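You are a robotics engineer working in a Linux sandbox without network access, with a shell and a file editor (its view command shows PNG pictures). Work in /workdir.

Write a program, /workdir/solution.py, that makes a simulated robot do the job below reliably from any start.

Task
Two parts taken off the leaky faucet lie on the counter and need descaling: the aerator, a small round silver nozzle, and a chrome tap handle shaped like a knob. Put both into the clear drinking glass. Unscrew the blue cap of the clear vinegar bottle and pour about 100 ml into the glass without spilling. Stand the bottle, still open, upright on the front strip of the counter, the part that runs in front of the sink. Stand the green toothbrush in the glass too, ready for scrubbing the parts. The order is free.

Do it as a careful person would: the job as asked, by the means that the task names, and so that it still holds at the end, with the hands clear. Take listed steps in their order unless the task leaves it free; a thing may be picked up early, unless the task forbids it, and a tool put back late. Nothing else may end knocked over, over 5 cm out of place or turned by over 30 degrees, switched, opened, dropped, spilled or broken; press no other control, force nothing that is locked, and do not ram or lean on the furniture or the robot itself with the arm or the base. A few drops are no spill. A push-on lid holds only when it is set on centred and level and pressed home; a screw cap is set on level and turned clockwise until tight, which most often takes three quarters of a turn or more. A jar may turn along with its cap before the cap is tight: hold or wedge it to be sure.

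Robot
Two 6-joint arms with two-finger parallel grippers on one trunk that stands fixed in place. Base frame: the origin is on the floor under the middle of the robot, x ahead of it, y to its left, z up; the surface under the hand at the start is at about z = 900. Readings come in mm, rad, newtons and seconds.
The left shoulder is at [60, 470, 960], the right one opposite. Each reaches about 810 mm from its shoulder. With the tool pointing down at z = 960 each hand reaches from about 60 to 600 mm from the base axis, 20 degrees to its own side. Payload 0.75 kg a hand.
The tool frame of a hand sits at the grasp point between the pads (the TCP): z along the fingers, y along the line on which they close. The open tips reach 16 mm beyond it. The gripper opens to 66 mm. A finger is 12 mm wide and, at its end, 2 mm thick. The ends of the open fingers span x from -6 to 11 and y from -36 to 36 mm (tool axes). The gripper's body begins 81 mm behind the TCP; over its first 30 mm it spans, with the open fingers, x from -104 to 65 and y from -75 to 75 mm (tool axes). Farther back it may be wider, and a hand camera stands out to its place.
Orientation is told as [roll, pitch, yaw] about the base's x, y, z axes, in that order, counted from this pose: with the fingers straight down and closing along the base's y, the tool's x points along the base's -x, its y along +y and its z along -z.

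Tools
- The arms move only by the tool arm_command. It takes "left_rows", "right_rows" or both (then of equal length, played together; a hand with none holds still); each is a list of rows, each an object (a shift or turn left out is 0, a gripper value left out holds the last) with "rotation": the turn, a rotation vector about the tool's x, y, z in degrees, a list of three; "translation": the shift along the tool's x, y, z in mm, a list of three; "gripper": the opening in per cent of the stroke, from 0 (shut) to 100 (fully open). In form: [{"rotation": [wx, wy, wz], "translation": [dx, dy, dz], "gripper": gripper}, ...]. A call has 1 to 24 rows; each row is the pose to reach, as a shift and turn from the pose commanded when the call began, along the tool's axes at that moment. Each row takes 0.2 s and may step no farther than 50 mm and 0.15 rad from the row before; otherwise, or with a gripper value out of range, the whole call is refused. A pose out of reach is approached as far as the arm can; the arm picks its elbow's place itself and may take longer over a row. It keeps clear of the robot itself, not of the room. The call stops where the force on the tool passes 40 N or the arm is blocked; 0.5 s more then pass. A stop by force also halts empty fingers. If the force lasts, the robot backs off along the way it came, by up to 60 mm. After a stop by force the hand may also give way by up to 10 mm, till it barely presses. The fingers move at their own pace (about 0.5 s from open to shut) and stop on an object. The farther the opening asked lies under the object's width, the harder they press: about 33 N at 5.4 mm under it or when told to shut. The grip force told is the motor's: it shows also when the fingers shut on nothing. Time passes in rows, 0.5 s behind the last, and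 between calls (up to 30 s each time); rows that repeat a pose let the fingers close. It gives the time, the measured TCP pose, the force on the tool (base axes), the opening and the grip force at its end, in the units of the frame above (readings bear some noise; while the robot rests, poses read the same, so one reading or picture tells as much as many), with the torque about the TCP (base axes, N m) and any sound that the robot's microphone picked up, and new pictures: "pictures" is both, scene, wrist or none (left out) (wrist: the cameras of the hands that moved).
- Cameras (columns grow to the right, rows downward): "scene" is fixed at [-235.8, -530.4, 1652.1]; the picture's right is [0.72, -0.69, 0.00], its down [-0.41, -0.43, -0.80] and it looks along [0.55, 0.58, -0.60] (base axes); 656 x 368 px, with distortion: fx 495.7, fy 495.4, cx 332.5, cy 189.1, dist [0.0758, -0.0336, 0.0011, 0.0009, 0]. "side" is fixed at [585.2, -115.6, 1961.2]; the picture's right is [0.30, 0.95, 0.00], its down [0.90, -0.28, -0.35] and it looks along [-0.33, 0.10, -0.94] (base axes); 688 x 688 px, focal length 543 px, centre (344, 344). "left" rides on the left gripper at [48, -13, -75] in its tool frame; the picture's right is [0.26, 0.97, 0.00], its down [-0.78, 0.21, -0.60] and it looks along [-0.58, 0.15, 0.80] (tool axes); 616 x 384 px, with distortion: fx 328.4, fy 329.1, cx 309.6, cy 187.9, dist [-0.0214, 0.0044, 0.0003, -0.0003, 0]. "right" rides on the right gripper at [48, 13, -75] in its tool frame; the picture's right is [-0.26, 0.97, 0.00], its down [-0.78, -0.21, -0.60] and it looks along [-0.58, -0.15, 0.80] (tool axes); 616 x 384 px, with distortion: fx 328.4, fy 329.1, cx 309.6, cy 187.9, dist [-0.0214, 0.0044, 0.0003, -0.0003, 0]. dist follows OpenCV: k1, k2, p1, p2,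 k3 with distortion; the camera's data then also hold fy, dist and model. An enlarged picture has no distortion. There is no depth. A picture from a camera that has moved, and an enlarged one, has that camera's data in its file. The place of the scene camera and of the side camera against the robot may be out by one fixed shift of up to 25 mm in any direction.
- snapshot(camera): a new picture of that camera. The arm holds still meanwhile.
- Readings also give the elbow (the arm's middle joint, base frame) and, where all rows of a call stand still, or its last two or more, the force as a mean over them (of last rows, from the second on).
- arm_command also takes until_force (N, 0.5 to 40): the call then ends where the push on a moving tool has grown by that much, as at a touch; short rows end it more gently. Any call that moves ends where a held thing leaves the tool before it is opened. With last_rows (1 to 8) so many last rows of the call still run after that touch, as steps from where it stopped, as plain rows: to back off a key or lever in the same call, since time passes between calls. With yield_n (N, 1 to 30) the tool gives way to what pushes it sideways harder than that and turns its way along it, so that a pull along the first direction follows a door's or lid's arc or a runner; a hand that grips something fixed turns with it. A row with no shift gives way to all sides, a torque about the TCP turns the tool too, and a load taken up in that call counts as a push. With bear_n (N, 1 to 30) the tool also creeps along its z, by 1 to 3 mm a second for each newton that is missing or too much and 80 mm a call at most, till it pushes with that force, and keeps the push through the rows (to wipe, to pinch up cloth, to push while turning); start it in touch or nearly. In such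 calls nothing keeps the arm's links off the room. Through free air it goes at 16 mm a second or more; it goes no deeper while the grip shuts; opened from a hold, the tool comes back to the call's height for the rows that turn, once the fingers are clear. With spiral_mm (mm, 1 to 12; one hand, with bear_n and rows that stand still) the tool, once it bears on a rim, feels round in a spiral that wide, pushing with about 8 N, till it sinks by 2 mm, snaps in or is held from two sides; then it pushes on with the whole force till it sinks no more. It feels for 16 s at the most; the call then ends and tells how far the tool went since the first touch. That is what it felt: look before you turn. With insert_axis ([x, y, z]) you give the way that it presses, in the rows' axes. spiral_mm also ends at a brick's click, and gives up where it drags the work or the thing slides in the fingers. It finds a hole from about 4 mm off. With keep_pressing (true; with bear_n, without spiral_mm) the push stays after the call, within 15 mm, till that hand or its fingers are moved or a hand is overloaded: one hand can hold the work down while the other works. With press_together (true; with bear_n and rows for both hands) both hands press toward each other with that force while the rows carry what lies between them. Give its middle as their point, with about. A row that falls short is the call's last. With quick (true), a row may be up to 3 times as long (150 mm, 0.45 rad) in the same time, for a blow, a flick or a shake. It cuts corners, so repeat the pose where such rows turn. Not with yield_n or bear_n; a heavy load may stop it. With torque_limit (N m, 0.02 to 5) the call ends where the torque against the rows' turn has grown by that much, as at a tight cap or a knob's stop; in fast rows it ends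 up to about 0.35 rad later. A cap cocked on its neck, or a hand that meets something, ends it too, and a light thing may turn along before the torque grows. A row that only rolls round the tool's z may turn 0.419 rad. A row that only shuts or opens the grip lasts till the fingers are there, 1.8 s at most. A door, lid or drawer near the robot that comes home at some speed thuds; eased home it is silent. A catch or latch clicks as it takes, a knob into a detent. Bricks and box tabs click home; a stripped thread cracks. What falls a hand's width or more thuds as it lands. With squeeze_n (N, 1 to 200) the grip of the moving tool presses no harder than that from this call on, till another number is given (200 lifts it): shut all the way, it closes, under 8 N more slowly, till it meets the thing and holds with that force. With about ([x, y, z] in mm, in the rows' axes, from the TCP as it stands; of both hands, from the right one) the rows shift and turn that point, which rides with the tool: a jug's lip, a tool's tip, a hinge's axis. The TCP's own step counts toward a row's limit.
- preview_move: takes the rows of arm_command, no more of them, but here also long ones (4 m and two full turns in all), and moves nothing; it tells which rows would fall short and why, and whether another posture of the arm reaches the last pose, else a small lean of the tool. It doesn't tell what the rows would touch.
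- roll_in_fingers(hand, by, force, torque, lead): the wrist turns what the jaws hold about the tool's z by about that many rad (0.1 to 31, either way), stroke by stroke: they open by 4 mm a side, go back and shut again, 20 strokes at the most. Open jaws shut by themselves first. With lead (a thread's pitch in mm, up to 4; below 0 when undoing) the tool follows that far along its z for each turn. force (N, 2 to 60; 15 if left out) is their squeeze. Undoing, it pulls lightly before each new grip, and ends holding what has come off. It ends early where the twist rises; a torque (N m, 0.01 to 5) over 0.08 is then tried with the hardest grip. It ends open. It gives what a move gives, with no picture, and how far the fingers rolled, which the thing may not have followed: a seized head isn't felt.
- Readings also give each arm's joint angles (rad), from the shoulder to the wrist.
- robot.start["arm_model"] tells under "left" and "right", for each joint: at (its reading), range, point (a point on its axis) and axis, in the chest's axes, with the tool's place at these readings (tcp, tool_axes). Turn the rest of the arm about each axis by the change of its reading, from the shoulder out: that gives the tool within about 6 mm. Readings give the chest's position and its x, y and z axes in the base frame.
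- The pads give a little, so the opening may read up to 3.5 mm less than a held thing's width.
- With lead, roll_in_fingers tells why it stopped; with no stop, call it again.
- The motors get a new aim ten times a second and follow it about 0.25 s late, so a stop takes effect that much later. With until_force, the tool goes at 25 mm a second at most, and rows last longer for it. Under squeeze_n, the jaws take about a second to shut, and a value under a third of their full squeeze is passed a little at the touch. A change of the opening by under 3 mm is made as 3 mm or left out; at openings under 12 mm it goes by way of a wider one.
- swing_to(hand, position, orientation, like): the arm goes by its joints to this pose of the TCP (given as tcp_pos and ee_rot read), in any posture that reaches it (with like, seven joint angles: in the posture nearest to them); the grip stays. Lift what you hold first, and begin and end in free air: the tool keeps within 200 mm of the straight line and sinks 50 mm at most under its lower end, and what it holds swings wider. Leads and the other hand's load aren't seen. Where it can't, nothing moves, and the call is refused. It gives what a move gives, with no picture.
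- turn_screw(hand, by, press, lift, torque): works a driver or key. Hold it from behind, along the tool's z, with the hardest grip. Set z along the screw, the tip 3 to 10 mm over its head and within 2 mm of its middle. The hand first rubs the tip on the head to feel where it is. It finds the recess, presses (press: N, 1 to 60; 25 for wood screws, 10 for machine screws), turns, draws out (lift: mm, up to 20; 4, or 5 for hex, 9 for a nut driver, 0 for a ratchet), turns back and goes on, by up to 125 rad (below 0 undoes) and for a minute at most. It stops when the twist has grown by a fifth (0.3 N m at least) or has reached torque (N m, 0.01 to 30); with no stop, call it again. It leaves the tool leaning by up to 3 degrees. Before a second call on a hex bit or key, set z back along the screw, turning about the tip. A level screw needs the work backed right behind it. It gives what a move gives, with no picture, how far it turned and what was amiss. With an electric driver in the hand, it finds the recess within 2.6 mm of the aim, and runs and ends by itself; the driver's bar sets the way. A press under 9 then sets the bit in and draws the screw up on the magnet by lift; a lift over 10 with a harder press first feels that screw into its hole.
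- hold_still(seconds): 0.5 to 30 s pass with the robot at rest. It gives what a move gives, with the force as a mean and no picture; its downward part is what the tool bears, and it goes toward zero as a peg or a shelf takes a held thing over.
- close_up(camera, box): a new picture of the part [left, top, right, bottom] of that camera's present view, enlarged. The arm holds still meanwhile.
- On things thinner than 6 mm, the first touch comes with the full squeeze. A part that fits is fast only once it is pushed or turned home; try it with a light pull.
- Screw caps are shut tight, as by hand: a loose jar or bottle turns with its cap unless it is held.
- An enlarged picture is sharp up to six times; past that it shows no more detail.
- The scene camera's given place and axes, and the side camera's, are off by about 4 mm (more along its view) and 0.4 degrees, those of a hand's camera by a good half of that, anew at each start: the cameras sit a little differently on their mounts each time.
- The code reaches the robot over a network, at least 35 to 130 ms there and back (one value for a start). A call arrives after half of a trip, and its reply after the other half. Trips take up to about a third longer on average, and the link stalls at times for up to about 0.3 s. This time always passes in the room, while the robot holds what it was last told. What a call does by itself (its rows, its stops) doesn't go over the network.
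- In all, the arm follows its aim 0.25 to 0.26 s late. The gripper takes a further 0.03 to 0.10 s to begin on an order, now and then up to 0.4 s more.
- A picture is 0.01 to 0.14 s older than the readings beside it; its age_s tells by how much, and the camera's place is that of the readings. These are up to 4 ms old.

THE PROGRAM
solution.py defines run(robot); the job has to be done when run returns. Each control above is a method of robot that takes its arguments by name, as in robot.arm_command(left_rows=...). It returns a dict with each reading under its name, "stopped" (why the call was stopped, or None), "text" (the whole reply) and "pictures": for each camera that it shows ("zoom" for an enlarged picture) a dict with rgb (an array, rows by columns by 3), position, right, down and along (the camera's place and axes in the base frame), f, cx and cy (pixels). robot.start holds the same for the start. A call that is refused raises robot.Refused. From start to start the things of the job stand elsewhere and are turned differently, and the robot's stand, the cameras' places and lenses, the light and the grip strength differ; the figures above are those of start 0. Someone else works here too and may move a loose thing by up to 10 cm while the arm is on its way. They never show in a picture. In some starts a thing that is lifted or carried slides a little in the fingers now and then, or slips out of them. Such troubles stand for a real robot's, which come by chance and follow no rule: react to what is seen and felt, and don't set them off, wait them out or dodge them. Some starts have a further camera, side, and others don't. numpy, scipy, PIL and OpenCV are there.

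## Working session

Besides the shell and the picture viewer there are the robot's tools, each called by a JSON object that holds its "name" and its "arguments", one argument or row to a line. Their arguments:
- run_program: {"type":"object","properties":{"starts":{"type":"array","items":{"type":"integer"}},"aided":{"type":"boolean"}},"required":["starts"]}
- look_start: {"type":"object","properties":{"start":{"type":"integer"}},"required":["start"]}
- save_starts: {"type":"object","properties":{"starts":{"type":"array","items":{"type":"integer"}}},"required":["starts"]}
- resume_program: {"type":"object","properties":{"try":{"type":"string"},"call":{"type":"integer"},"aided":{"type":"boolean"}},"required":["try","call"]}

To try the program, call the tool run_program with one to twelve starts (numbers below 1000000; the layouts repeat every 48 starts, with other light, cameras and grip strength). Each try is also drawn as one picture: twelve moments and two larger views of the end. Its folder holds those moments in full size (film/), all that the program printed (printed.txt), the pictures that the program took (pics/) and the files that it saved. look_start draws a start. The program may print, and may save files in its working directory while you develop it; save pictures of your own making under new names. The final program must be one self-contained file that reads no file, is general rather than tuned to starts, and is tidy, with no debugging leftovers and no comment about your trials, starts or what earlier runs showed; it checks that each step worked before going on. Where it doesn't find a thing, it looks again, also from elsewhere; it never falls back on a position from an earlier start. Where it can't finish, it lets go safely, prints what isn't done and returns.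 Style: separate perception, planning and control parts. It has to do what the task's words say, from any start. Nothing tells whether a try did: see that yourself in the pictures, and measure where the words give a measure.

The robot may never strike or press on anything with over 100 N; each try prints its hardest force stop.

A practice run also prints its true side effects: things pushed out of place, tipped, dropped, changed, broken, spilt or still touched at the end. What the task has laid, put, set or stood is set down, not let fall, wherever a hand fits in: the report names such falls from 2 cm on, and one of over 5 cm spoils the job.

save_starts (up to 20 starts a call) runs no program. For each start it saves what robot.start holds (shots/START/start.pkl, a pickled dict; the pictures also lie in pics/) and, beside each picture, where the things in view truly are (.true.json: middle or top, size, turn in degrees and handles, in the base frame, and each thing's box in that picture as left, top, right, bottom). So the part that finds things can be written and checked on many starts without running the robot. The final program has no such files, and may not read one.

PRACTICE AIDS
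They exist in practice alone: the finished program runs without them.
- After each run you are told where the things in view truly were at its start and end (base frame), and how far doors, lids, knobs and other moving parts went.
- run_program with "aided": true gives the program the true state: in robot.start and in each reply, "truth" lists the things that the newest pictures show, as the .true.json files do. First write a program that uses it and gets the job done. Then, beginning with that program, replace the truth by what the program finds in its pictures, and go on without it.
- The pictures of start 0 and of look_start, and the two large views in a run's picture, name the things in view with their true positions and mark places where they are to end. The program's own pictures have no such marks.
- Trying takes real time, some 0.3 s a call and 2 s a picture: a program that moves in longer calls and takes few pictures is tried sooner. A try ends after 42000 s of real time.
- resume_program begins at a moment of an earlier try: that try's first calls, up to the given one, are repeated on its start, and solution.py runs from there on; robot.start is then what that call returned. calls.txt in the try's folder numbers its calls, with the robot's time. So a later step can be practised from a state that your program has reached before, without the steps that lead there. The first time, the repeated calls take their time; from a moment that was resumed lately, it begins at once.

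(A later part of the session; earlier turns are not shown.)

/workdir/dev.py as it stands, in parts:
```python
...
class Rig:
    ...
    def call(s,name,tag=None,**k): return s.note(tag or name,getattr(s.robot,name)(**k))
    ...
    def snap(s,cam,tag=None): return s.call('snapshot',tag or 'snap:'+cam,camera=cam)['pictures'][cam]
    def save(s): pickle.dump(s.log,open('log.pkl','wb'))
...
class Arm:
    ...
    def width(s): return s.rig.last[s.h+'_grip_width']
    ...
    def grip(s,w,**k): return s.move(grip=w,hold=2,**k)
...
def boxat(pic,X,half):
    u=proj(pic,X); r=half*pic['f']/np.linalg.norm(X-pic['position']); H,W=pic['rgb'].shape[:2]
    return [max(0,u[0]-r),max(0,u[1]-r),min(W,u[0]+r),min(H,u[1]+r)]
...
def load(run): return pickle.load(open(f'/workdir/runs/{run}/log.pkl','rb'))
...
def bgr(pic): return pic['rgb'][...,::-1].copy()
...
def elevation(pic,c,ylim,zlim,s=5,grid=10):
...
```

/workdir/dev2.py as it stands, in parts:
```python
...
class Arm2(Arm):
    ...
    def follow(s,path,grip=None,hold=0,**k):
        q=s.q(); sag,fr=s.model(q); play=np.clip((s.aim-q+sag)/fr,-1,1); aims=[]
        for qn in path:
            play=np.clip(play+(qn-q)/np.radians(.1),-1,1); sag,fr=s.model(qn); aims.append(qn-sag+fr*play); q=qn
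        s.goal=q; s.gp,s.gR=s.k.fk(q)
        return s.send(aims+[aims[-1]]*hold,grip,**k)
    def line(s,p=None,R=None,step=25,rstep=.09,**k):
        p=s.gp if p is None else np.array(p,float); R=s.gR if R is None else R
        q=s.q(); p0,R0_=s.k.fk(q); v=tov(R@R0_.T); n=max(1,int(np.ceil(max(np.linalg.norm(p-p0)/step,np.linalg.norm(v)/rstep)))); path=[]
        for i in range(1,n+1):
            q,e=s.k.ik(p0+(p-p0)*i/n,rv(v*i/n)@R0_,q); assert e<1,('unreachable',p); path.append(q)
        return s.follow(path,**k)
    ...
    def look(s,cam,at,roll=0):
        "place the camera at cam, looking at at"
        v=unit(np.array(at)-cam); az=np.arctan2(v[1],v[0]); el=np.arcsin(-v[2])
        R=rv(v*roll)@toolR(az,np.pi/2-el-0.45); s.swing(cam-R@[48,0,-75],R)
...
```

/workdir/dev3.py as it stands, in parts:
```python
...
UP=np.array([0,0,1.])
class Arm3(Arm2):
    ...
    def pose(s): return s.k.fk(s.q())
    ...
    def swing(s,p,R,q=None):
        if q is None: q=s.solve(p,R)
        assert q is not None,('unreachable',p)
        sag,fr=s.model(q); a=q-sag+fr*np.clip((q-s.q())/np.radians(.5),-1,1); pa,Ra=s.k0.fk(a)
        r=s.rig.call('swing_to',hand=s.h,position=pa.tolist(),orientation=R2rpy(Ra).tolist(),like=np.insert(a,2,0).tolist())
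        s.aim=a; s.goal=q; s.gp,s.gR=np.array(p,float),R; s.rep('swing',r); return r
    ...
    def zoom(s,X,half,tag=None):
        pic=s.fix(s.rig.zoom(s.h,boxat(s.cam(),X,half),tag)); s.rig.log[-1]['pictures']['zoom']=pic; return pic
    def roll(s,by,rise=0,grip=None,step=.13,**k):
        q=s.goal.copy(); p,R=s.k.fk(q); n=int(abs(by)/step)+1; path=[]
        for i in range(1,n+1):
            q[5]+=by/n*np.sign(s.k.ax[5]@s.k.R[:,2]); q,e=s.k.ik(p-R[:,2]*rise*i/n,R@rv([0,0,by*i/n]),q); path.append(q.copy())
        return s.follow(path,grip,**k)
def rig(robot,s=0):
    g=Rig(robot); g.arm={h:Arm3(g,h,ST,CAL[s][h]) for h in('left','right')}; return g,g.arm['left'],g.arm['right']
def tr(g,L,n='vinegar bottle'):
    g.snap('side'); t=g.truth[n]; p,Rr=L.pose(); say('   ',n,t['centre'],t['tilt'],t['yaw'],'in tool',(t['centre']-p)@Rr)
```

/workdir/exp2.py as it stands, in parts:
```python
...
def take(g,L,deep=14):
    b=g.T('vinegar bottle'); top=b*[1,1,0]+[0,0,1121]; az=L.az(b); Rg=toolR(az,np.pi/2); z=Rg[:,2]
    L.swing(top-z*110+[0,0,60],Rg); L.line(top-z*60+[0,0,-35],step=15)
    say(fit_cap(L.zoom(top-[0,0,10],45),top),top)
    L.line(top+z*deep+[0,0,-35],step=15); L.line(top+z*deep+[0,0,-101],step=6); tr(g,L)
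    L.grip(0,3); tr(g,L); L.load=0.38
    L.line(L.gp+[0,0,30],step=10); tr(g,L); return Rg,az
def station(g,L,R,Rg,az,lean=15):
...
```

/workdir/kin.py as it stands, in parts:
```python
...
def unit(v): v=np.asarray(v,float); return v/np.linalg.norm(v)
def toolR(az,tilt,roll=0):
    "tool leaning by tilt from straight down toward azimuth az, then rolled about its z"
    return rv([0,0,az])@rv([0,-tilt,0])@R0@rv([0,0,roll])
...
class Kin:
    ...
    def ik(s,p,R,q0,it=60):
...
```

```bash
cd /workdir; cut -c1-220 runs/014_start0/log.txt
```

```text
left swing t=3.2 p [ 340.3  146.7 1181.8] err [-0.5 -0.3  0.8] [-0.   0.  -0.1] dq [0.04, -0.05, -0.11, -0.3, 0.14, 0.32] F [10.8 -8.7  4.8] M [0.32, 0.18, -0.04] w 65.9 0.0  
left rows t=5.6 p [ 373.9  109.1 1087.7] err [ 0.3 -0.2  1.7] [-0.2 -0.2  0.1] dq [0.04, -0.01, -0.12, 0.19, -0.18, -0.18] F [-1.7  0.6  6.5] M [0.2, 0.26, 0.08] w 65.9 0.0  
(array([ 416.4,   62.6, 1122.1]), array([ 0., -0.,  1.]), np.float64(0.725)) [ 413.   64. 1121.]
left rows t=7.5 p [ 420.5   54.  1084.7] err [-1.7  0.6 -1.3] [ 0.2 -0.  -0.1] dq [0.1, -0.16, 0.41, 0.02, -0.1, -0.18] F [-10.9  10.9  -2.1] M [-0.28, -0.17, 0.05] w 65.9 0.1  
left rows t=10.3 p [ 422.3   53.4 1022.2] err [ 0.1 -0.1  2.2] [-0.2 -0.2 -0.3] dq [-0.19, -0.16, -0.08, -0.72, -0.02, 0.51] F [ 3.4 -3.7  6.7] M [0.29, 0.19, -0.05] w 65.9 0.0  
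    vinegar bottle [413.0, 64.0, 1009.0] 0 -51.0 in tool [ 13.1  -0.1 -14.2]
left rows t=12.9 p [ 422.7   54.6 1020.7] err [0.5 1.2 0.7] [-0.3 -0.2  0.2] dq [-0.07, 0.01, 0.15, 0.19, -0.53, -0.06] F [ 3.6 -3.   5.5] M [0.33, 0.26, -0.03] w 53.8 32.0  
    vinegar bottle [414.0, 65.0, 1009.0] 0 -52.0 in tool [ 11.6   0.3 -13.6]
left rows t=14.3 p [ 420.4   53.4 1048.9] err [-1.8 -0.  -1.1] [ 0.1  0.1 -0.2] dq [0.1, -0.1, 0.3, -0.21, -0.05, 0.11] F [ -1.9   0.1 -15.5] M [-0.28, -0.18, 0.04] w 53.8 32.4  
    vinegar bottle [412.0, 64.0, 1038.0] 0 -52.0 in tool [ 11.    0.6 -13.5]
left rows t=16.8 p [ 236.    59.4 1047.9] err [ 1.  -0.6 -2.1] [0.2 0.  0.4] dq [0.13, 0.39, -0.09, 0.71, -0.1, -0.58] F [  8.5 -14.5  -9.3] M [0.36, 0.12, -0.07] w 53.8 31.5  
left rows t=19.0 p [ 225.1 -126.8 1038.8] err [ 1.2  1.3 -3.5] [0.3 0.4 0.1] dq [-0.19, 0.08, 0.36, -0.57, -0.06, 0.85] F [-4.  19.5 -3.3] M [-0.34, -0.18, 0.02] w 53.8 32.0  
    vinegar bottle [223.0, -114.0, 1030.0] 15 -77.0 in tool [ 11.3  -0.2 -10.8]
top [ 211.2 -138.  1139.2] [-0.1 -0.2  1. ]
right rows t=20.4 p [ 299.7 -468.6 1158.4] err [-0.   0.5  0. ] [-0.  -0.   0.1] dq [0.11, 0.0, 0.0, 0.0, 0.0, 0.0] F [-1.8  0.2 -1.9] M [0.0, 0.11, 0.0] w 50.0 0.0  
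right swing t=22.5 p [ 206.2 -151.2 1192.2] err [ 0.4 -0.  -0.1] [ 0.2 -0.1 -0.2] dq [-0.03, -0.13, 0.2, -0.05, -0.28, 0.15] F [ -3.1 -10.3 -10.5] M [-0.3, 0.23, 0.1] w 50.0 0.1  
right rows t=23.8 p [ 208.2 -142.5 1164.2] err [-0.6  1.5  0.9] [-0.1  0.1  0. ] dq [0.19, 0.36, -0.58, -0.02, 0.35, 0.16] F [ 6.9 13.2 10.2] M [-0.32, 0.12, -0.04] w 50.0 0.0  
cap (array([ 211.6, -140.3, 1136.9]), array([-0.1, -0.3,  0.9]), np.float64(0.6833333333333333)) [ 0.3 -2.3 -2.3]
right rows t=28.7 p [ 208.8 -144.3 1163.1] err [ 0.  -0.3 -0.2] [ 0.3  0.  -0.1] dq [-0.08, -0.24, 0.35, 0.11, -0.36, 0.06] F [2.7 4.9 1.1] M [0.11, 0.06, 0.0] w 50.0 0.2  
right rows t=30.4 p [ 212.7 -141.  1138.9] err [ 1.3 -0.2  0.1] [ 0.3 -0.1 -0.3] dq [-0.24, -0.13, 0.17, 0.06, -0.36, 0.07] F [ 5.2 13.   8.7] M [-0.28, 0.14, -0.04] w 50.0 0.0  
    vinegar bottle cap [212.0, -141.0, 1132.0] 15 -77.0 in tool [-1.2 -1.8  6.6]
right rows t=32.5 p [ 212.2 -141.2 1138.6] err [ 0.8 -0.4 -0.2] [ 0.3 -0.   0. ] dq [-0.24, -0.19, 0.29, 0.17, -0.36, -0.21] F [3.9 9.1 2.7] M [-0.1, 0.13, -0.01] w 30.0 33.4  
    vinegar bottle cap [213.0, -141.0, 1133.0] 15 -77.0 in tool [-1.2 -0.1  5.5]
right rows t=35.3 p [ 211.  -140.9 1139.4] err [-0.3  0.  -0. ] [-0.3  0.1 -0.2] dq [0.11, 0.2, -0.27, -0.12, 0.39, 0.25] F [ -4.4 -12.7  -4.8] M [0.43, -0.07, -0.02] w 30.0 32.8  
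    vinegar bottle cap [212.0, -140.0, 1134.0] 14 -9.0 in tool [-0.5 -0.3  5.5]
    vinegar bottle [222.0, -116.0, 1032.0] 14 -77.0 in tool [ 12.4   0.  -11.9]
right rows t=38.3 p [ 211.1 -141.6 1140.2] err [-0.1 -0.4  0.2] [ 0.2  0.1 -0.1] dq [-0.13, -0.15, 0.15, 0.21, -0.1, 0.0] F [ 1.   4.9 -3.9] M [0.17, -0.1, -0.03] w 30.0 32.8  
    vinegar bottle cap [212.0, -140.0, 1134.0] 15 60.0 in tool [-0.1 -0.2  6.4]
    vinegar bottle [223.0, -116.0, 1032.0] 15 -77.0 in tool [ 11.2   0.5 -12. ]
right rows t=41.3 p [ 211.4 -141.7 1140.1] err [ 0.2 -0.5 -0.5] [-0.4 -0.2  0.2] dq [0.09, 0.09, -0.05, -0.26, 0.22, -0.18] F [-2.2 -2.6 -0.9] M [-0.53, 0.08, -0.09] w 29.8 32.5  
    vinegar bottle cap [211.0, -141.0, 1135.0] 15 130.0 in tool [-0.3  1.   5. ]
    vinegar bottle [223.0, -116.0, 1031.0] 15 -77.0 in tool [ 12.2   0.3 -11.8]
right rows t=44.4 p [ 211.6 -141.2 1141.5] err [0.5 0.3 0.3] [-0.   0.  -0.3] dq [-0.02, 0.11, -0.19, -0.05, 0.1, 0.28] F [ 1.8  0.  -4.3] M [-0.23, 0.13, -0.03] w 30.0 32.6  
    vinegar bottle cap [211.0, -141.0, 1136.0] 15 -163.0 in tool [-1.5  0.6  5.3]
    vinegar bottle [223.0, -116.0, 1031.0] 15 -77.0 in tool [ 11.8   0.4 -11.8]
right rows t=46.0 p [ 210.4 -142.8 1147.9] err [-0.1  0.1  0.9] [ 0.2 -0.  -0.1] dq [-0.01, -0.09, -0.05, 0.07, -0.06, 0.11] F [ 1.4  1.8 -7.4] M [0.26, -0.2, -0.04] w 30.0 33.0  
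    vinegar bottle cap [210.0, -142.0, 1142.0] 16 -163.0 in tool [-1.2  0.3  5.8]
    vinegar bottle [223.0, -116.0, 1031.0] 15 -77.0 in tool [ 11.8   0.4 -11.8]
```

```bash
cd /workdir; cat >> exp2.py <<'E'
def quick(g,L,R,top,n):
    R.grip(0,2); R.roll(-5.0,rise=2.5,step=.135); R.line(R.gp+n*30,step=5)
def capdown(g,L,R,spot):
    p=np.array([*spot,900+16+3.]); Rr=toolR(R.az(p),0); R.line(R.gp+[0,-60,10]); R.swing(p+[0,0,150],Rr); R.line(p+[0,0,12]); R.line(p,step=3); tr(g,R,'vinegar bottle cap')
    R.grip(50,2); R.line(p+[0,0,60]); tr(g,R,'vinegar bottle cap')
def pourpose(L,G,tilt,sg,lipin=14,liph=22,deep=12):
    # bottle frame in tool: axis -x, mouth 98 from the TCP
    az=L.az(G)
    for i in range(8):
        R=toolR(az,np.pi/2,sg*tilt); n=-R[:,0]; e=-toolR(az,np.pi/2,sg*np.pi/2)[:,0]
        low=unit(e*np.cos(tilt)-UP*np.sin(tilt)); k=np.clip((np.radians(62)-tilt)/np.radians(62),0,1)
        lip=np.array([G[0],G[1],1010+liph+k*120])-e*(lipin+k*60); p=lip-low*12.5-n*98+R[:,2]*deep; az=L.az(p)
    return p,R
def pour(g,L,R,sg,tilts):
    G=g.T('glass'); c=np.array([G[0],G[1],955.]); a=R.az(G)+.15; v=np.array([np.cos(a),np.sin(a),0])
    cam=c-v*270+[0,0,75]; R.grip(66); R.look(cam,c)
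    p,Rr=pourpose(L,G,0,sg); L.line(np.array([240,-30,1070.]),toolR(L.az([240,-30]),np.pi/2)); L.line(p,Rr); t0=0
    sc=g.log[0]['pictures']
    for t in tilts:
        q=L.q(); path=[]
        for tt in np.linspace(t0,t,int(abs(t-t0)/5)+2)[1:]:
            q,e=L.k.ik(*pourpose(L,G,np.radians(tt),sg),q); path.append(q)
        L.follow(path); t0=t; say('tilt',t)
        if t<60 and t>0: continue
        R.zoom(c+[0,0,20],90,f'r{t}'); r=g.call('hold_still',seconds=2); say(r.get('sound')); R.zoom(c+[0,0,20],90,f'rr{t}')
        if t%4==0: g.zoom('scene',boxat(sc['scene'],c+[0,0,40],130),f's{t}'); g.snap('left',f'l{t}'); tr(g,L)
E
cat > solution.py <<'E'
import sys; sys.path.insert(0,'/workdir')
from exp2 import *
def run(robot):
    g,L,R=rig(robot)
    try:
        Rg,az=take(g,L); top,n=station(g,L,R,Rg,az); quick(g,L,R,top,n); capdown(g,L,R,(310,-400))
        say(toolR(-1,np.pi/2,1.)[:,0])
        pour(g,L,R,1,[0,64,70,72,74,76,78,80,82,84,50,0])
    finally: g.save()
E
python -c "
from kin import *
print(-toolR(-1,np.pi/2,1.57)[:,0])"
```

```text
[-8.41470718e-01 -5.40302135e-01  7.96326711e-04]
```

```bash
cd /workdir; sed -i 's/L.line(np.array(\[240,-30,1070.\]),toolR(L.az(\[240,-30\]),np.pi\/2)); L.line(p,Rr); t0=0/L.line(np.array([240,-30,1070.]),toolR(L.az([240,-30]),np.pi\/2)); L.line(np.array([300,100,1100.]),toolR(L.az([300,100]),np.pi\/2)); L.line(p+[0,0,40],Rr); t0=0/' exp2.py; python - <<'E'
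import re
s=open('/workdir/exp2.py').read()
s=s.replace("cam=c-v*270+[0,0,75]; R.grip(66); R.look(cam,c)\n","cam=c-v*270+[0,0,75]; R.grip(66)\n").replace("    sc=g.log[0]['pictures']\n","    sc=g.log[0]['pictures']; R.line(R.gp+[0,0,100]); R.look(cam,c)\n")
open('/workdir/exp2.py','w').write(s)
E
```

```text
(no output)
```

{"name": "run_program", "arguments": {
  "starts": [0],
  "aided": true
}}

```text
start 0: the program ran to its end; ended at 118 s after 105 calls; force stops 0; side effects: vinegar is still touched; picture: runs/015_start0/film.png
truly, at the start (base frame, mm): aerator middle [295.0, -256.0, 905.0], turned 157.0 degrees; glass middle [434.0, -65.0, 955.0], turned -43.0 degrees; cold tap handle middle [427.0, -187.0, 924.0], turned 129.0 degrees; vinegar bottle middle [413.0, 64.0, 1009.0], turned -51.0 degrees; counter front strip top [385.0, -100.0, 900.0], turned -90.0 degrees; toothbrush middle [345.0, 217.0, 908.0], turned 114.0 degrees; scrubbing brush middle [560.0, 388.0, 942.0], turned -87.0 degrees; vinegar bottle cap middle [413.0, 64.0, 1113.0], turned -51.0 degrees
truly, at the end (base frame, mm): aerator middle [295.0, -256.0, 905.0], turned 157.0 degrees; glass middle [434.0, -65.0, 955.0], turned -43.0 degrees; cold tap handle middle [427.0, -187.0, 924.0], turned 129.0 degrees; vinegar bottle middle [497.0, -4.0, 1046.0], turned -53.0 degrees; counter front strip top [385.0, -100.0, 900.0], turned -90.0 degrees; toothbrush middle [345.0, 217.0, 908.0], turned 114.0 degrees; vinegar bottle cap middle [311.0, -401.0, 908.0], turned 13.0 degrees; spout outlet middle [856.0, -144.0, 1037.0], turned to 0.0 degrees (shut 0.0, open 0.0); sink stopper middle [725.0, 285.0, 913.0], turned -90.0 degrees; scrubbing brush middle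 [560.0, 388.0, 942.0], turned -87.0 degrees; swing spout middle [936.0, -119.0, 1021.0], turned to 17.0 degrees (shut -60.0, open 60.0)
truly, parts that move: right sink cupboard door turns from 0 (shut) to 100 (open) degrees: 0 at the start, 0 to 0 on the way, 0 at the end; spout outlet turns from 0 (shut) to 0 (open) degrees: 0 at the start, 0 to 0 on the way, 0 at the end; swing spout turns from -60 (shut) to 60 (open) degrees: 17 at the start, 17 to 17 on the way, 17 at the end
```

```bash
cd /workdir; tail -n +22 runs/015_start0/log.txt | cut -c1-220
```

```text
right rows t=31.4 p [ 210.5 -141.  1139.9] err [-0.9  0.5  1.2] [ 0.4 -0.1  0.2] dq [0.11, -0.19, 0.03, 0.08, -0.21, -0.03] F [ 6.  11.4  9.6] M [-0.39, 0.23, 0.0] w 30.0 32.9  
right rows t=37.0 p [ 213.  -143.  1140.4] err [ 1.9 -1.  -0.7] [  10.7   25.  -102.7] dq [-0.13, 0.12, -0.03, -0.38, 0.18, 106.11] F [ -3.  -10.2  -2.7] M [0.14, -0.08, -0.08] w 30.0 33.3  
right rows t=40.5 p [ 212.7 -142.2 1140.9] err [ 1.6 -0.1 -0.2] [-0. -0. -0.] dq [-0.25, 0.12, -0.09, 0.02, 0.01, -0.23] F [-4.3 -7.9 -3.9] M [0.29, -0.21, -0.06] w 29.8 32.7  
right rows t=42.5 p [ 208.4 -148.9 1168.6] err [ 0.3  0.4 -1.5] [-0.1 -0.1  0. ] dq [0.04, 0.01, 0.27, -0.11, -0.25, -0.0] F [-0.9 -5.7 -9.8] M [0.34, -0.1, 0.02] w 29.8 33.2  
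right rows t=43.8 p [ 208.7 -208.7 1180.1] err [0.6 0.6 0. ] [ 0.1 -0.1  0.2] dq [-0.08, 0.08, -0.06, 0.07, -0.12, -0.29] F [ 5.2 10.8  7.6] M [0.23, -0.22, -0.06] w 29.8 32.7  
right swing t=46.6 p [ 310.3 -401.4 1068.6] err [ 0.3 -1.4 -0.4] [-0.4 -0.1 -0.3] dq [-0.01, 0.0, 0.07, -0.41, -0.06, 0.28] F [11.   4.5  6.3] M [-0.18, 0.28, 0.01] w 29.8 33.0  
right rows t=48.5 p [ 310.6 -400.1  933.1] err [ 0.6 -0.1  2.1] [-0.  -0.1 -0.1] dq [-0.01, -0.11, -0.34, -0.06, 0.41, 0.16] F [ 0.1 -1.2  5.8] M [-0.1, 0.27, 0.03] w 29.8 32.9  
right rows t=50.1 p [ 309.8 -400.3  918.6] err [-0.2 -0.3 -0.4] [-0.1  0.  -0.3] dq [-0.01, 0.0, 0.08, -0.06, -0.07, 0.28] F [-0.4 -1.3  6.7] M [-0.1, 0.34, 0.0] w 29.8 32.6  
    vinegar bottle cap [313.0, -401.0, 912.0] 0 13.0 in tool [-2.9 -1.5  6.6]
right rows t=52.0 p [ 310.  -401.1  918.4] err [-0.  -1.  -0.6] [-0.4 -0.  -0.3] dq [0.05, 0.06, 0.08, -0.41, -0.07, 0.56] F [-0.2 -1.5  0.9] M [0.11, 0.11, 0.01] w 49.8 0.1  
right rows t=53.3 p [ 310.3 -400.7  978.6] err [ 0.3 -0.7 -0.4] [-0.1  0.  -0. ] dq [-0.12, 0.06, 0.04, -0.06, -0.08, -0.07] F [ 3.1  2.2 -8.8] M [0.0, -0.31, -0.01] w 49.8 0.1  
    vinegar bottle cap [311.0, -401.0, 908.0] 0 13.0 in tool [-0.6 -0.4 70.6]
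[ 0.7  0.5 -0.5]
right rows t=55.3 p [ 310.5 -401.4  979.1] err [ 0.5 -1.4  0.1] [-0.3 -0.   0. ] dq [-0.12, 0.06, -0.08, -0.29, 0.1, -0.07] F [-1.6 -1.6 -1.7] M [0.11, -0.18, -0.02] w 65.7 0.0  
left rows t=57.0 p [ 241.2  -29.3 1069. ] err [ 1.2  0.7 -1. ] [ 0.2 -0.  -0.1] dq [-0.31, 0.01, 0.1, -0.72, 0.04, 0.51] F [  5.1 -18.5  -7.3] M [0.23, 0.12, 0.04] w 54.0 30.6  
left rows t=58.9 p [ 301.5  100.5 1098.2] err [ 1.5  0.5 -1.8] [ 0.2  0.  -0.2] dq [-0.5, 0.24, 0.06, -1.19, -0.15, 0.92] F [  7.3 -14.2  -7. ] M [-0.35, -0.15, 0.03] w 53.6 28.9  
left rows t=61.5 p [ 506.4  -16.  1091.2] err [ 0.6 -0.7 -2.8] [0.2 0.3 0. ] dq [0.0, 0.27, -0.14, 0.03, 0.25, 0.1] F [-15.7  15.   -5.7] M [-0.22, -0.35, -0.06] w 53.6 29.3  
right rows t=63.0 p [ 310.8 -399.2 1077.8] err [ 0.8  0.8 -1.2] [-0.1  0.1  0.3] dq [0.17, 0.22, 0.03, -0.06, -0.18, -0.12] F [ 3.3 -0.2 -6.2] M [0.05, -0.31, 0.03] w 65.7 0.1  
right swing t=65.2 p [ 332.2 -215.7 1016.1] err [ 0.2 -0.  -0.5] [-0.1  0.2 -0. ] dq [-0.01, 0.12, -0.1, -0.24, 0.12, 0.27] F [12.   5.8  1.5] M [-0.14, 0.22, 0.21] w 65.7 0.0  
left rows t=66.2 p [ 506.7  -16.2 1051.6] err [ 0.9 -0.9 -2.4] [0.1 0.1 0. ] dq [0.0, 0.39, -0.26, 0.08, 0.01, -0.07] F [ 2.2 -3.8  3.2] M [0.15, 0.25, 0.07] w 53.6 28.8  
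tilt 0
None
    vinegar bottle [498.0, -3.0, 1037.0] 1 -53.0 in tool [ 11.2   2.5 -15.5]
left rows t=73.0 p [519.4   1.7 995.4] err [ 0.1 -0.1 -4.8] [-0.1  0.8  0.1] dq [0.04, 0.37, 0.03, 0.24, 0.11, 0.44] F [  8.5  -8.9 -12.3] M [-0.29, -0.01, 0.04] w 53.6 29.5  
tilt 64
None
    vinegar bottle [517.0, 21.0, 992.0] 64 -49.0 in tool [ 12.6   1.3 -15.3]
left rows t=77.5 p [ 521.2    3.8 1009.8] err [ 0.3 -0.3 -0.4] [-0.2  0.2  0. ] dq [-0.0, 0.11, -0.11, 0.0, 0.0, 0.27] F [ -1.9   1.5 -14. ] M [-0.37, -0.21, -0.07] w 53.6 29.7  
tilt 70
None
left rows t=81.3 p [ 522.3    4.2 1012.1] err [ 0.9 -0.4 -1.5] [-0.2  0.6 -0.1] dq [-0.11, 0.2, -0.26, -0.45, 0.35, 0.95] F [ 13.7 -14.6 -11.9] M [-0.48, -0.02, 0.09] w 53.6 29.1  
tilt 72
None
    vinegar bottle [520.0, 25.0, 1008.0] 72 -48.0 in tool [ 12.2   0.5 -15.5]
left rows t=85.8 p [ 522.     5.5 1015.3] err [ 0.3  0.3 -1.7] [-0.5  0.5  0.1] dq [-0.01, 0.18, 0.05, 0.2, -0.23, 0.51] F [  9.9  -7.3 -11.1] M [-0.13, -0.01, -0.05] w 53.6 29.2  
tilt 74
None
left rows t=89.8 p [ 522.4    6.2 1018.6] err [ 0.4  0.6 -1.9] [-0.   0.8 -0.1] dq [-0.13, -0.02, 0.04, -0.41, 0.5, 0.89] F [ -1.6   1.4 -14.6] M [-0.47, -0.01, 0.08] w 53.6 29.4  
tilt 76
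None
    vinegar bottle [521.0, 26.0, 1019.0] 76 -47.0 in tool [ 12.3  -0.6 -15.4]
left rows t=94.2 p [ 523.1    6.3 1023. ] err [ 0.9  0.5 -0.9] [-0.5  0.6  0.1] dq [-0.1, 0.12, -0.06, -0.07, 0.01, 0.89] F [  7.6  -5.3 -10.1] M [0.18, 0.34, -0.06] w 53.6 29.3  
tilt 78
None
left rows t=98.0 p [ 522.4    6.  1026. ] err [ 0.1 -0.  -1.3] [-0.5  0.8  0.1] dq [0.04, 0.08, 0.01, 0.24, 0.1, 0.69] F [  8.5  -6.1 -12. ] M [-0.34, -0.17, -0.07] w 53.6 29.4  
tilt 80
None
    vinegar bottle [520.0, 26.0, 1025.0] 80 -47.0 in tool [ 12.7  -0.2 -15.6]
left rows t=102.5 p [ 521.8    5.9 1031. ] err [-0.5 -0.2  0.3] [-0.1  0.2  0.1] dq [0.1, -0.09, 0.04, 0.32, 0.12, -0.09] F [ -2.4   2.7 -14.7] M [-0.4, -0.11, 0.05] w 53.6 29.1  
tilt 82
None
left rows t=106.4 p [ 523.7    6.9 1034.2] err [1.3 0.8 0.1] [-0.5  0.4  0.3] dq [-0.07, 0.09, -0.09, 0.4, -0.11, 0.29] F [ 11.9 -12.1 -11.3] M [-0.34, -0.19, -0.04] w 53.6 29.6  
tilt 84
None
    vinegar bottle [521.0, 27.0, 1033.0] 84 -46.0 in tool [ 11.6  -0.4 -15.8]
left rows t=112.0 p [ 518.7    2.1 1000.4] err [-1.2 -0.6 -1.4] [ 0.3  0.2 -0.2] dq [0.08, -0.06, 0.13, -0.18, 0.32, 0.1] F [  5.2  -7.  -12.5] M [-0.29, -0.12, 0.09] w 53.6 29.3  
tilt 50
left rows t=114.9 p [ 506.5  -16.1 1053.7] err [ 0.7 -0.7 -0.3] [-0.1 -0.   0. ] dq [0.0, 0.22, -0.25, 0.02, -0.04, -0.01] F [ -0.4   2.3 -13.6] M [-0.15, -0.31, -0.06] w 53.6 28.9  
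tilt 0
None
    vinegar bottle [497.0, -4.0, 1046.0] 2 -53.0 in tool [ 10.8   2.4 -15.7]
```

```bash
cd /workdir; cat > tags.py <<'E'
import sys,re; from dev import *; import cv2
# tags.py run regex ncols H
L=load(sys.argv[1]); n=int(sys.argv[3]); H=int(sys.argv[4]); ims=[]
for e in L:
    if re.fullmatch(sys.argv[2],e['tag']):
        for p in e['pictures'].values():
            im=bgr(p); s=H/im.shape[0]; im=cv2.resize(im,None,fx=s,fy=s,interpolation=cv2.INTER_AREA if s<1 else cv2.INTER_CUBIC)[:H]; cv2.putText(im,e['tag'],(3,16),0,.6,(0,0,255),2); ims.append(im)
rows=[np.hstack(ims[i:i+n]) for i in range(0,len(ims),n)]; W=max(r.shape[1] for r in rows)
cv2.imwrite('v/a.png',np.vstack([np.pad(r,((0,0),(0,W-r.shape[1]),(0,0))) for r in rows]))
E
python tags.py 015_start0 'r+(70|72|74|76|78|80|82|84)' 4 390
```

```text
(no output)
```

View /workdir/v/a.png

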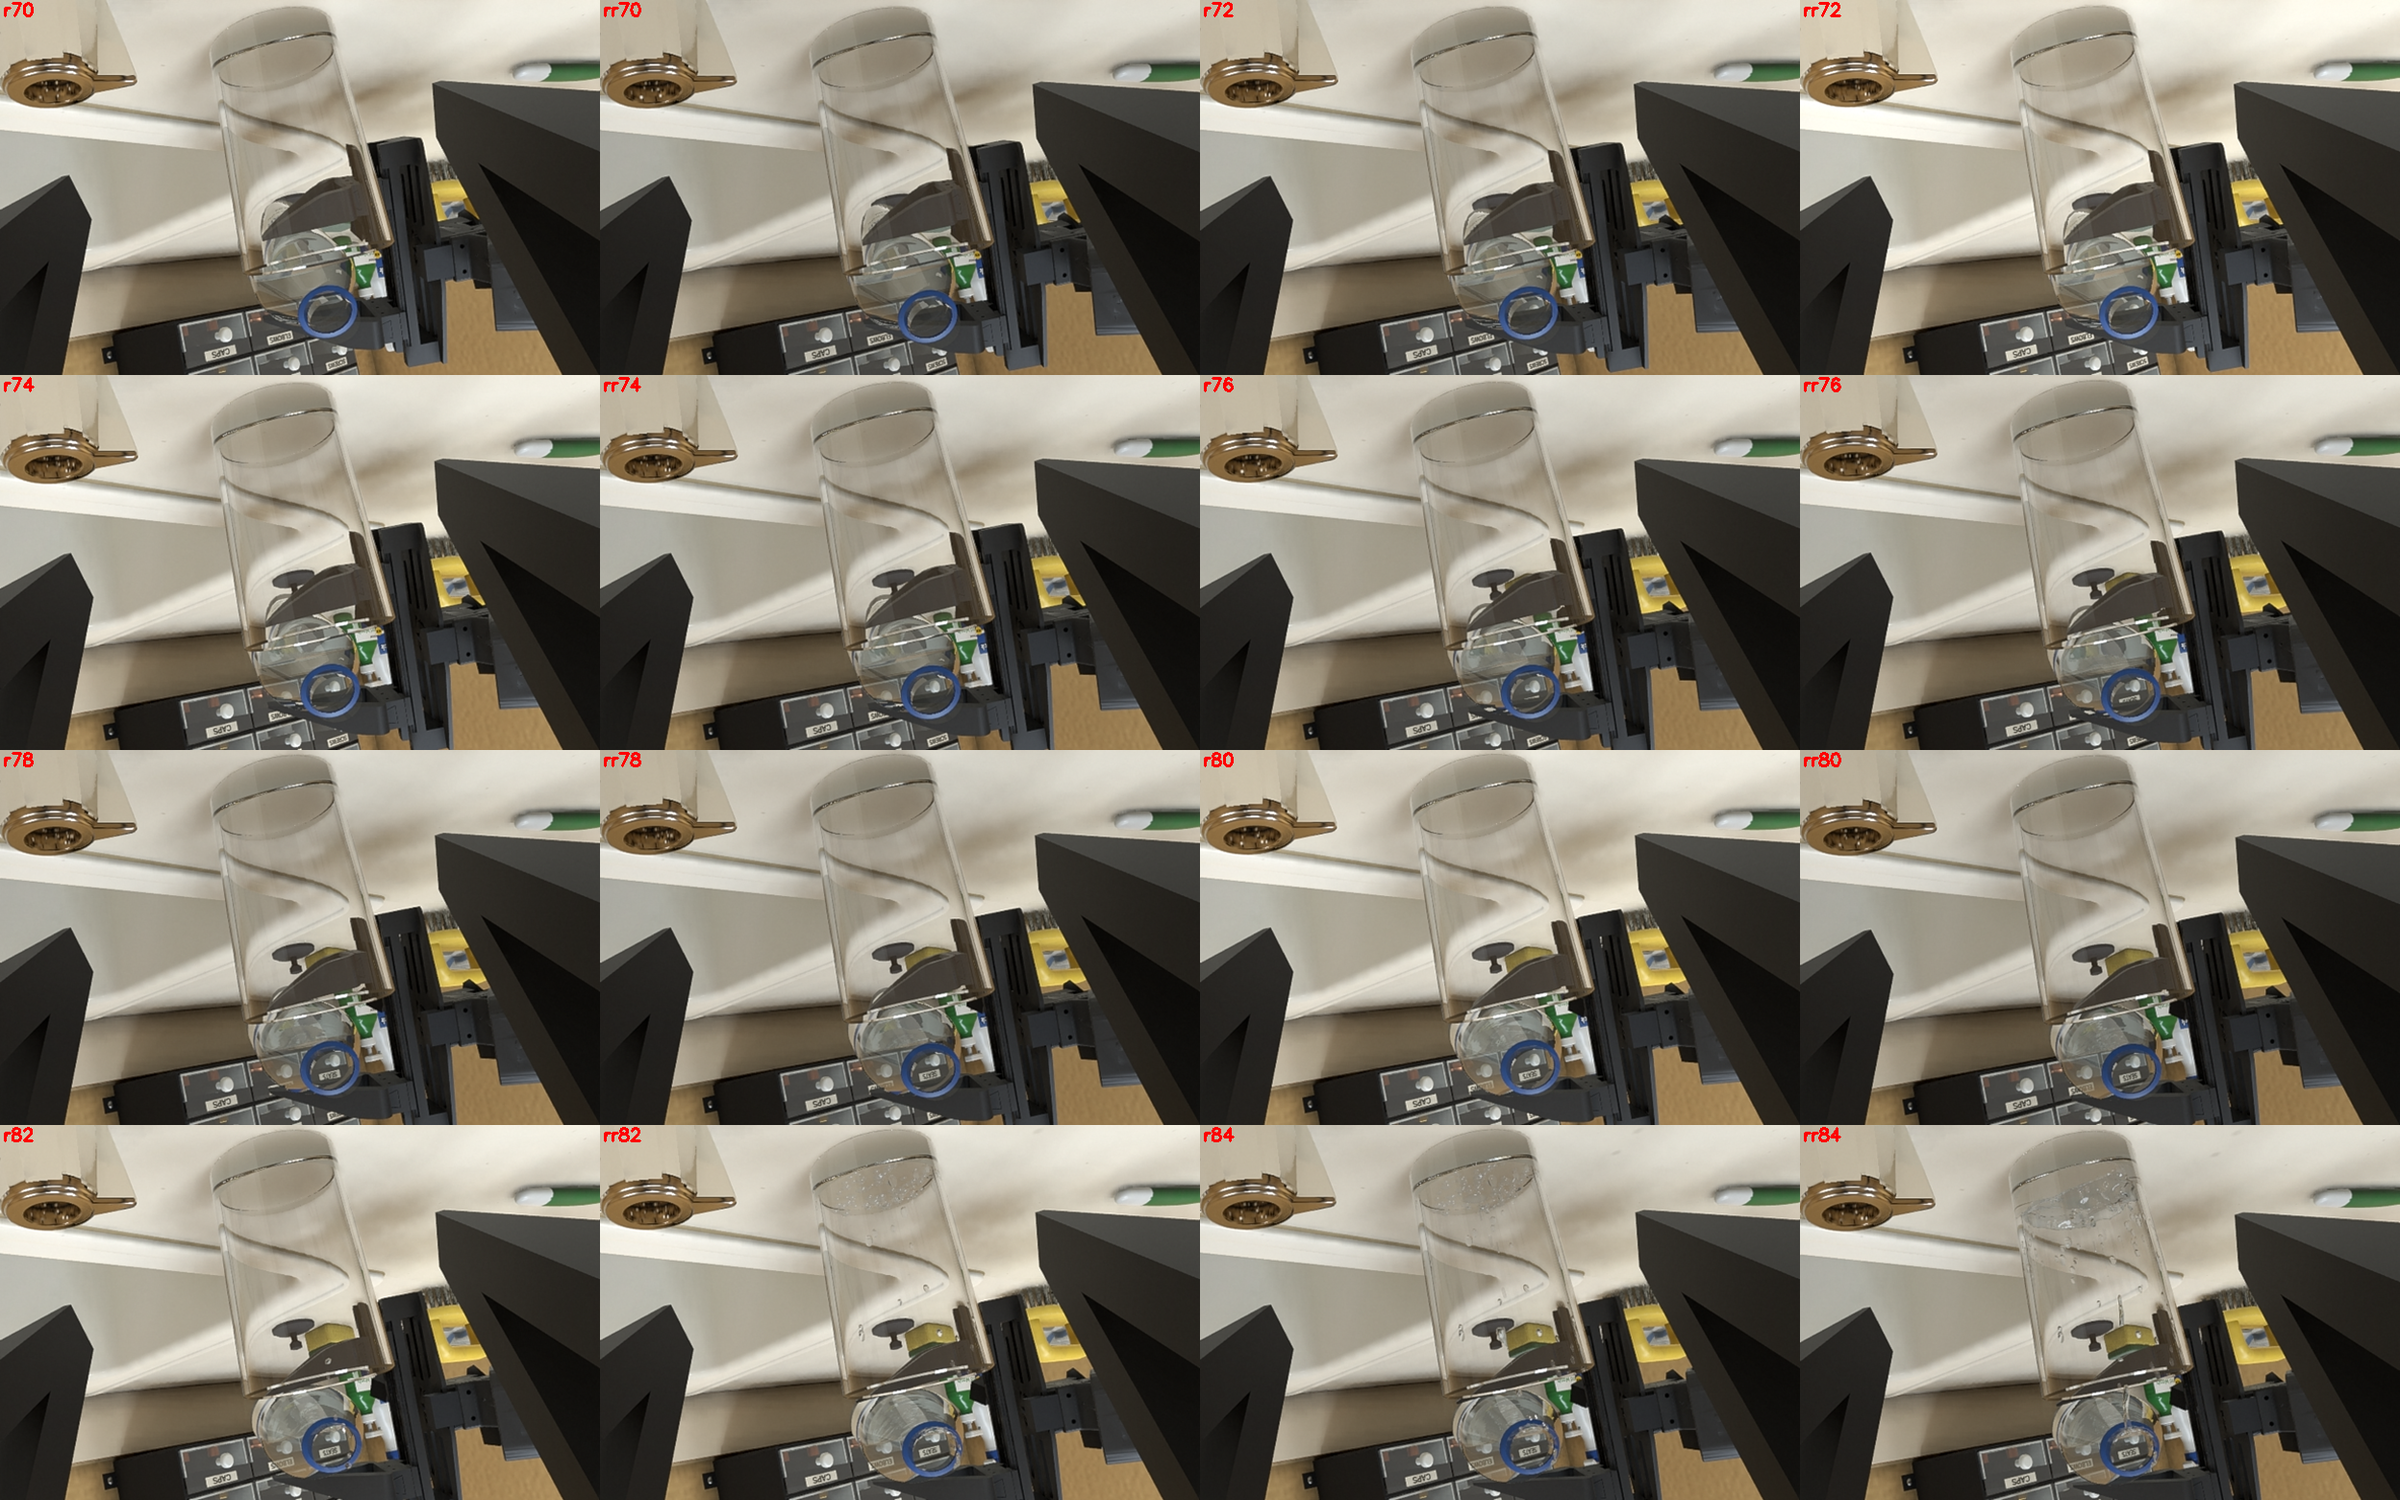

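```bash
cd /workdir; python - <<'E'
from dev import *; import cv2
L=load('015_start0'); P=[(e['tag'],list(e['pictures'].values())[0]) for e in L[1:] if e['pictures']]
d=dict(P); print([ (t,p['rgb'].shape) for t,p in P[-8:]])
a=[elevation(p,[434,-65,0],(-50,50),(890,1060),s=4,grid=0) for p in ([p for t,p in P if t=='r0'][0],d['rr84'],d['r0'],d['rr0'])]
b=[cv2.resize(bgr(d[k]),(800,480)) for k in('s84','l84')]
cv2.imwrite('v/a.png',np.vstack([np.hstack(a),np.hstack(b)]))
E
```

```text
[('s84', (373, 656, 3)), ('l84', (384, 616, 3)), ('snap:side', (688, 688, 3)), ('r0', (385, 616, 3)), ('rr0', (385, 616, 3)), ('s0', (373, 656, 3)), ('l0', (384, 616, 3)), ('snap:side', (688, 688, 3))]
```

View /workdir/v/a.png

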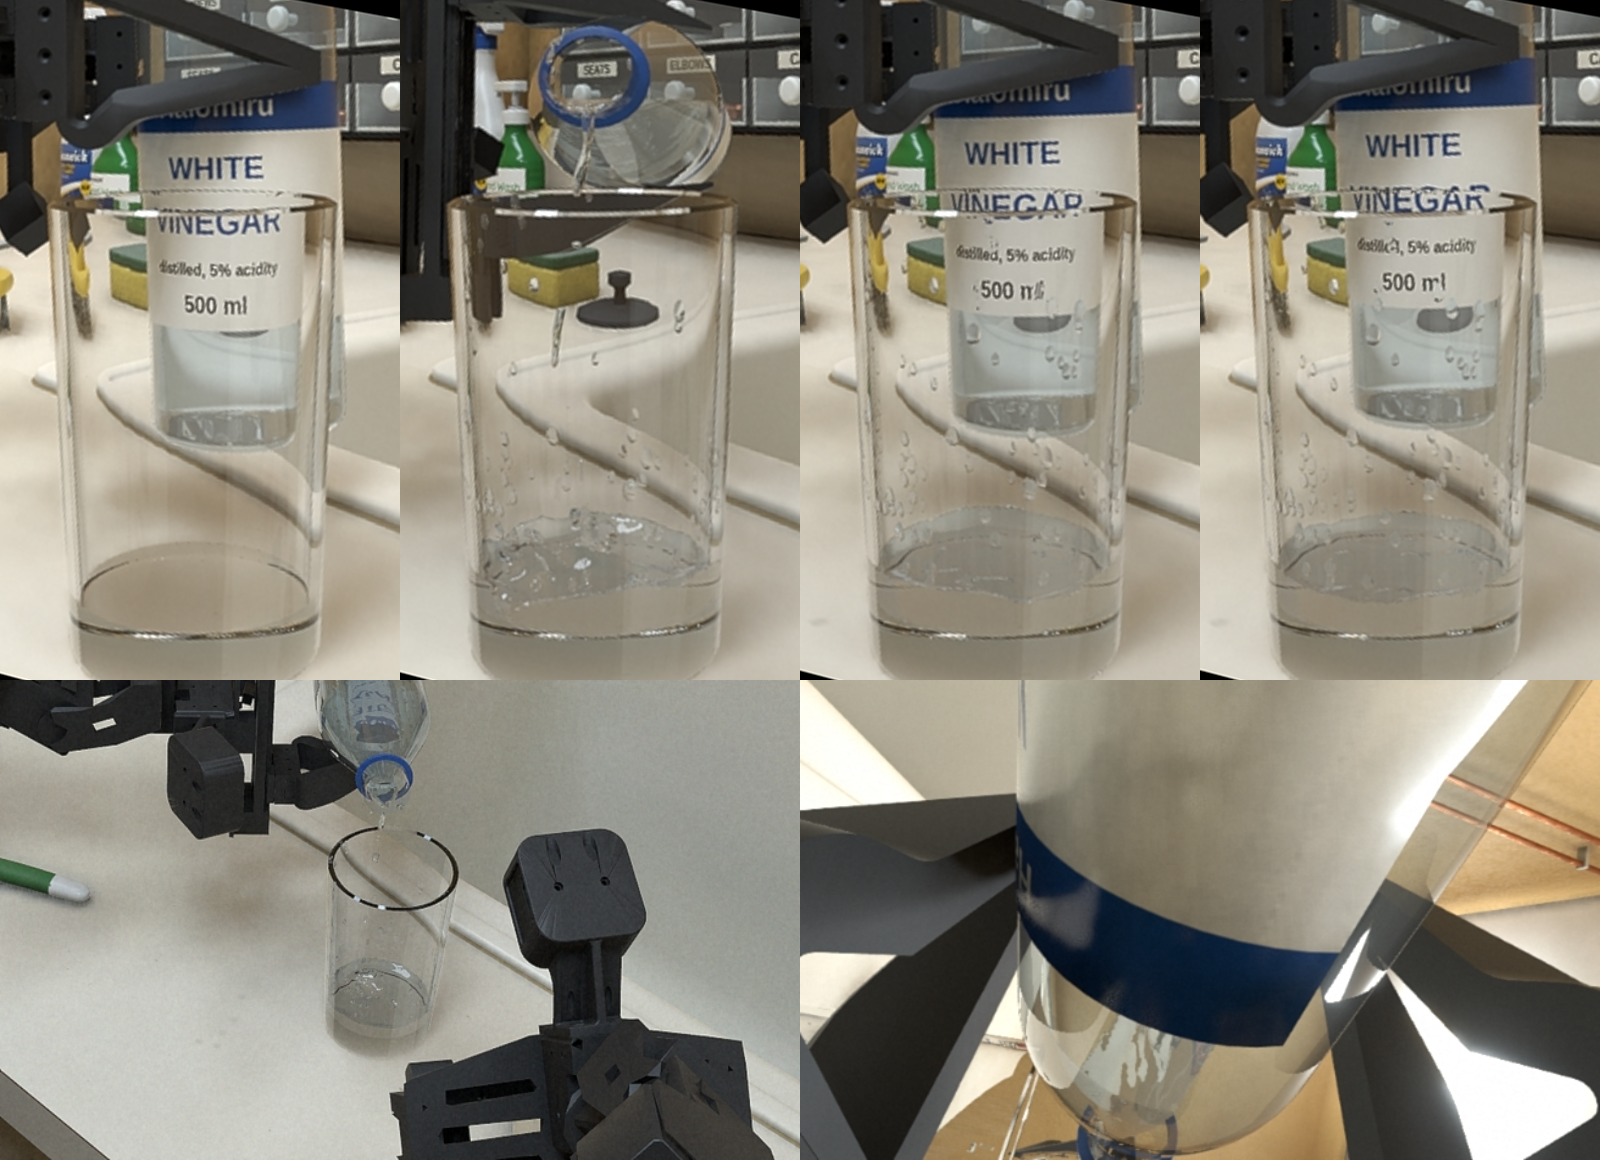

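```bash
cd /workdir; cat >> exp2.py <<'E'
def pour2(g,L,R,sg,tilts):
    G=g.T('glass'); c=np.array([G[0],G[1],955.]); a=R.az(G)+.15; v=np.array([np.cos(a),np.sin(a),0])
    cam=c-v*300+[0,0,50]; R.grip(66)
    p,Rr=pourpose(L,G,0,sg); L.line(np.array([240,-30,1070.]),toolR(L.az([240,-30]),np.pi/2)); L.line(np.array([300,100,1100.]),toolR(L.az([300,100]),np.pi/2)); L.line(p+[0,0,40],Rr); t0=0
    R.line(R.gp+[0,0,100]); R.look(cam+[0,0,60],c+[0,0,60]); R.line(R.gp-[0,0,60]); R.zoom(c+[0,0,80],90,'b0')
    for t,n in tilts:
        q=L.q(); path=[]
        for tt in np.linspace(t0,t,int(abs(t-t0)/5)+2)[1:]:
            q,e=L.k.ik(*pourpose(L,G,np.radians(tt),sg),q); path.append(q)
        L.follow(path); t0=t; say('tilt',t)
        for i in range(n):
            if i: g.call('hold_still',seconds=1)
            R.zoom(c+[0,0,0],62,f'p{t}_{i}'); g.log[-1]['tilt']=np.degrees(np.arccos(-L.pose()[1][2,0]))
    R.zoom(c+[0,0,80],90,'b1'); R.line(R.gp+[0,0,120])
def setdown(g,L,spot):
    Rg=toolR(L.az(spot),np.pi/2); p=np.array([*spot,1020.])+Rg[:,2]*15; L.line(p+[0,0,35],Rg); L.line(p+[0,0,8],step=6); tr(g,L)
    for i in range(5): L.line(L.gp-[0,0,3]); tr(g,L)
    L.load=0; L.grip(66,3); tr(g,L); L.line(L.pose()[0]+[0,0,66],Rg,step=6); tr(g,L); L.line(L.gp-Rg[:,2]*90); L.line(L.gp+[0,0,100]); tr(g,L)
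def part(g,A,name,zt,shift,depth,op):
    c=g.T(name); yaw=np.radians(g.truth[name]['yaw']); az=A.az(c); G=g.T('glass')
    roll=0 if name=='aerator' else (az-yaw+np.pi/2)%np.pi-np.pi/2
    Rr=toolR(az,0,roll); p=np.array([c[0],c[1],zt]); A.grip(50); A.swing(p+[0,0,160],Rr); A.line(p+[0,0,45]); pic=A.zoom(c,45,'hover')
    if name!='aerator': p[:2]=c[:2]-4*np.array([np.cos(yaw),np.sin(yaw)])*0
    A.line(p,step=8); A.grip(0,2); tr(g,A,name); A.line(p+[0,0,150]); tr(g,A,name); g.snap(A.h,'held')
    az=A.az(G); Rr=toolR(az,np.radians(8),roll); e=Rr[:,0]*[1,1,0]; top=np.array([G[0],G[1],1010.])+unit(e)*shift
    A.line(top+[0,0,75],Rr); A.zoom(top,60,'over'); A.line(top+[0,0,16-depth],step=8); tr(g,A,name); g.snap(A.h,'inside')
    A.grip(A.width()+op,3); tr(g,A,name); A.line(top+[0,0,75],step=10); A.zoom(top-[0,0,60],45,'after'); tr(g,A,name)
def brush(g,A):
    t=g.truth['toothbrush']; c=np.array(t['centre']); yaw=np.radians(t['yaw']); d=np.array([np.cos(yaw),np.sin(yaw),0]); p=c-50*d; p[2]=918; az=A.az(p)
    roll=(az-yaw+np.pi/2)%np.pi-np.pi/2; Rr=toolR(az,0,roll); A.swing(p+[0,0,260],Rr); A.grip(40); A.line(p+[0,0,90]); A.zoom(c,130,'tb'); A.line(p+[0,0,30]); A.line(p,step=6); A.grip(0,2); tr(g,A,'toothbrush')
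    A.line(p+[0,0,280]); tr(g,A,'toothbrush'); g.snap(A.h,'held'); G=g.T('glass'); sg=np.sign(d@Rr[:,0]); say('head along',sg)
    Rg=toolR(A.az(G),np.pi/2,0 if sg>0 else 2.9); top=np.array([G[0],G[1],1010.]); A.swing(top+[0,0,190]-Rg[:,2]*120,Rg); tr(g,A,'toothbrush'); g.snap(A.h,'held')
    K=g.T('cold tap handle'); say('knob',K,'aer',g.T('aerator')); e=-unit((K-G)*[1,1,0]); tip=top+e*19
    A.line(tip+[0,0,165],Rg); g.snap(A.h,'held'); tr(g,A,'toothbrush')
    for z in(120,90,75,65,55): A.line(tip+[0,0,z],step=6); tr(g,A,'toothbrush'); say(g.T('cold tap handle'),g.T('glass'))
    A.grip(40,3); tr(g,A,'toothbrush'); A.line(A.gp-Rg[:,2]*80); g.call('hold_still',seconds=2); tr(g,A,'toothbrush'); g.zoom('scene',boxat(g.log[0]['pictures']['scene'],top,130),'end')
E
cat > solution.py <<'E'
import sys; sys.path.insert(0,'/workdir')
from exp2 import *
def run(robot):
    g,L,R=rig(robot)
    try:
        Rg,az=take(g,L); top,n=station(g,L,R,Rg,az); quick(g,L,R,top,n); capdown(g,L,R,(310,-440))
        pour2(g,L,R,1,[(76,1),(81,3),(82,3),(83,4),(84,4),(85,4),(86,4),(87,4),(88,4),(70,5),(0,1)])
        setdown(g,L,(455,130)); L.swing(np.array([300,400,1200.]),toolR(0,0))
        part(g,R,'aerator',918,-10,35,4); part(g,R,'cold tap handle',950,5,33,4); R.swing(np.array([300,-400,1200.]),toolR(0,0)); brush(g,L)
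    finally: g.save()
E
```

```text
(no output)
```

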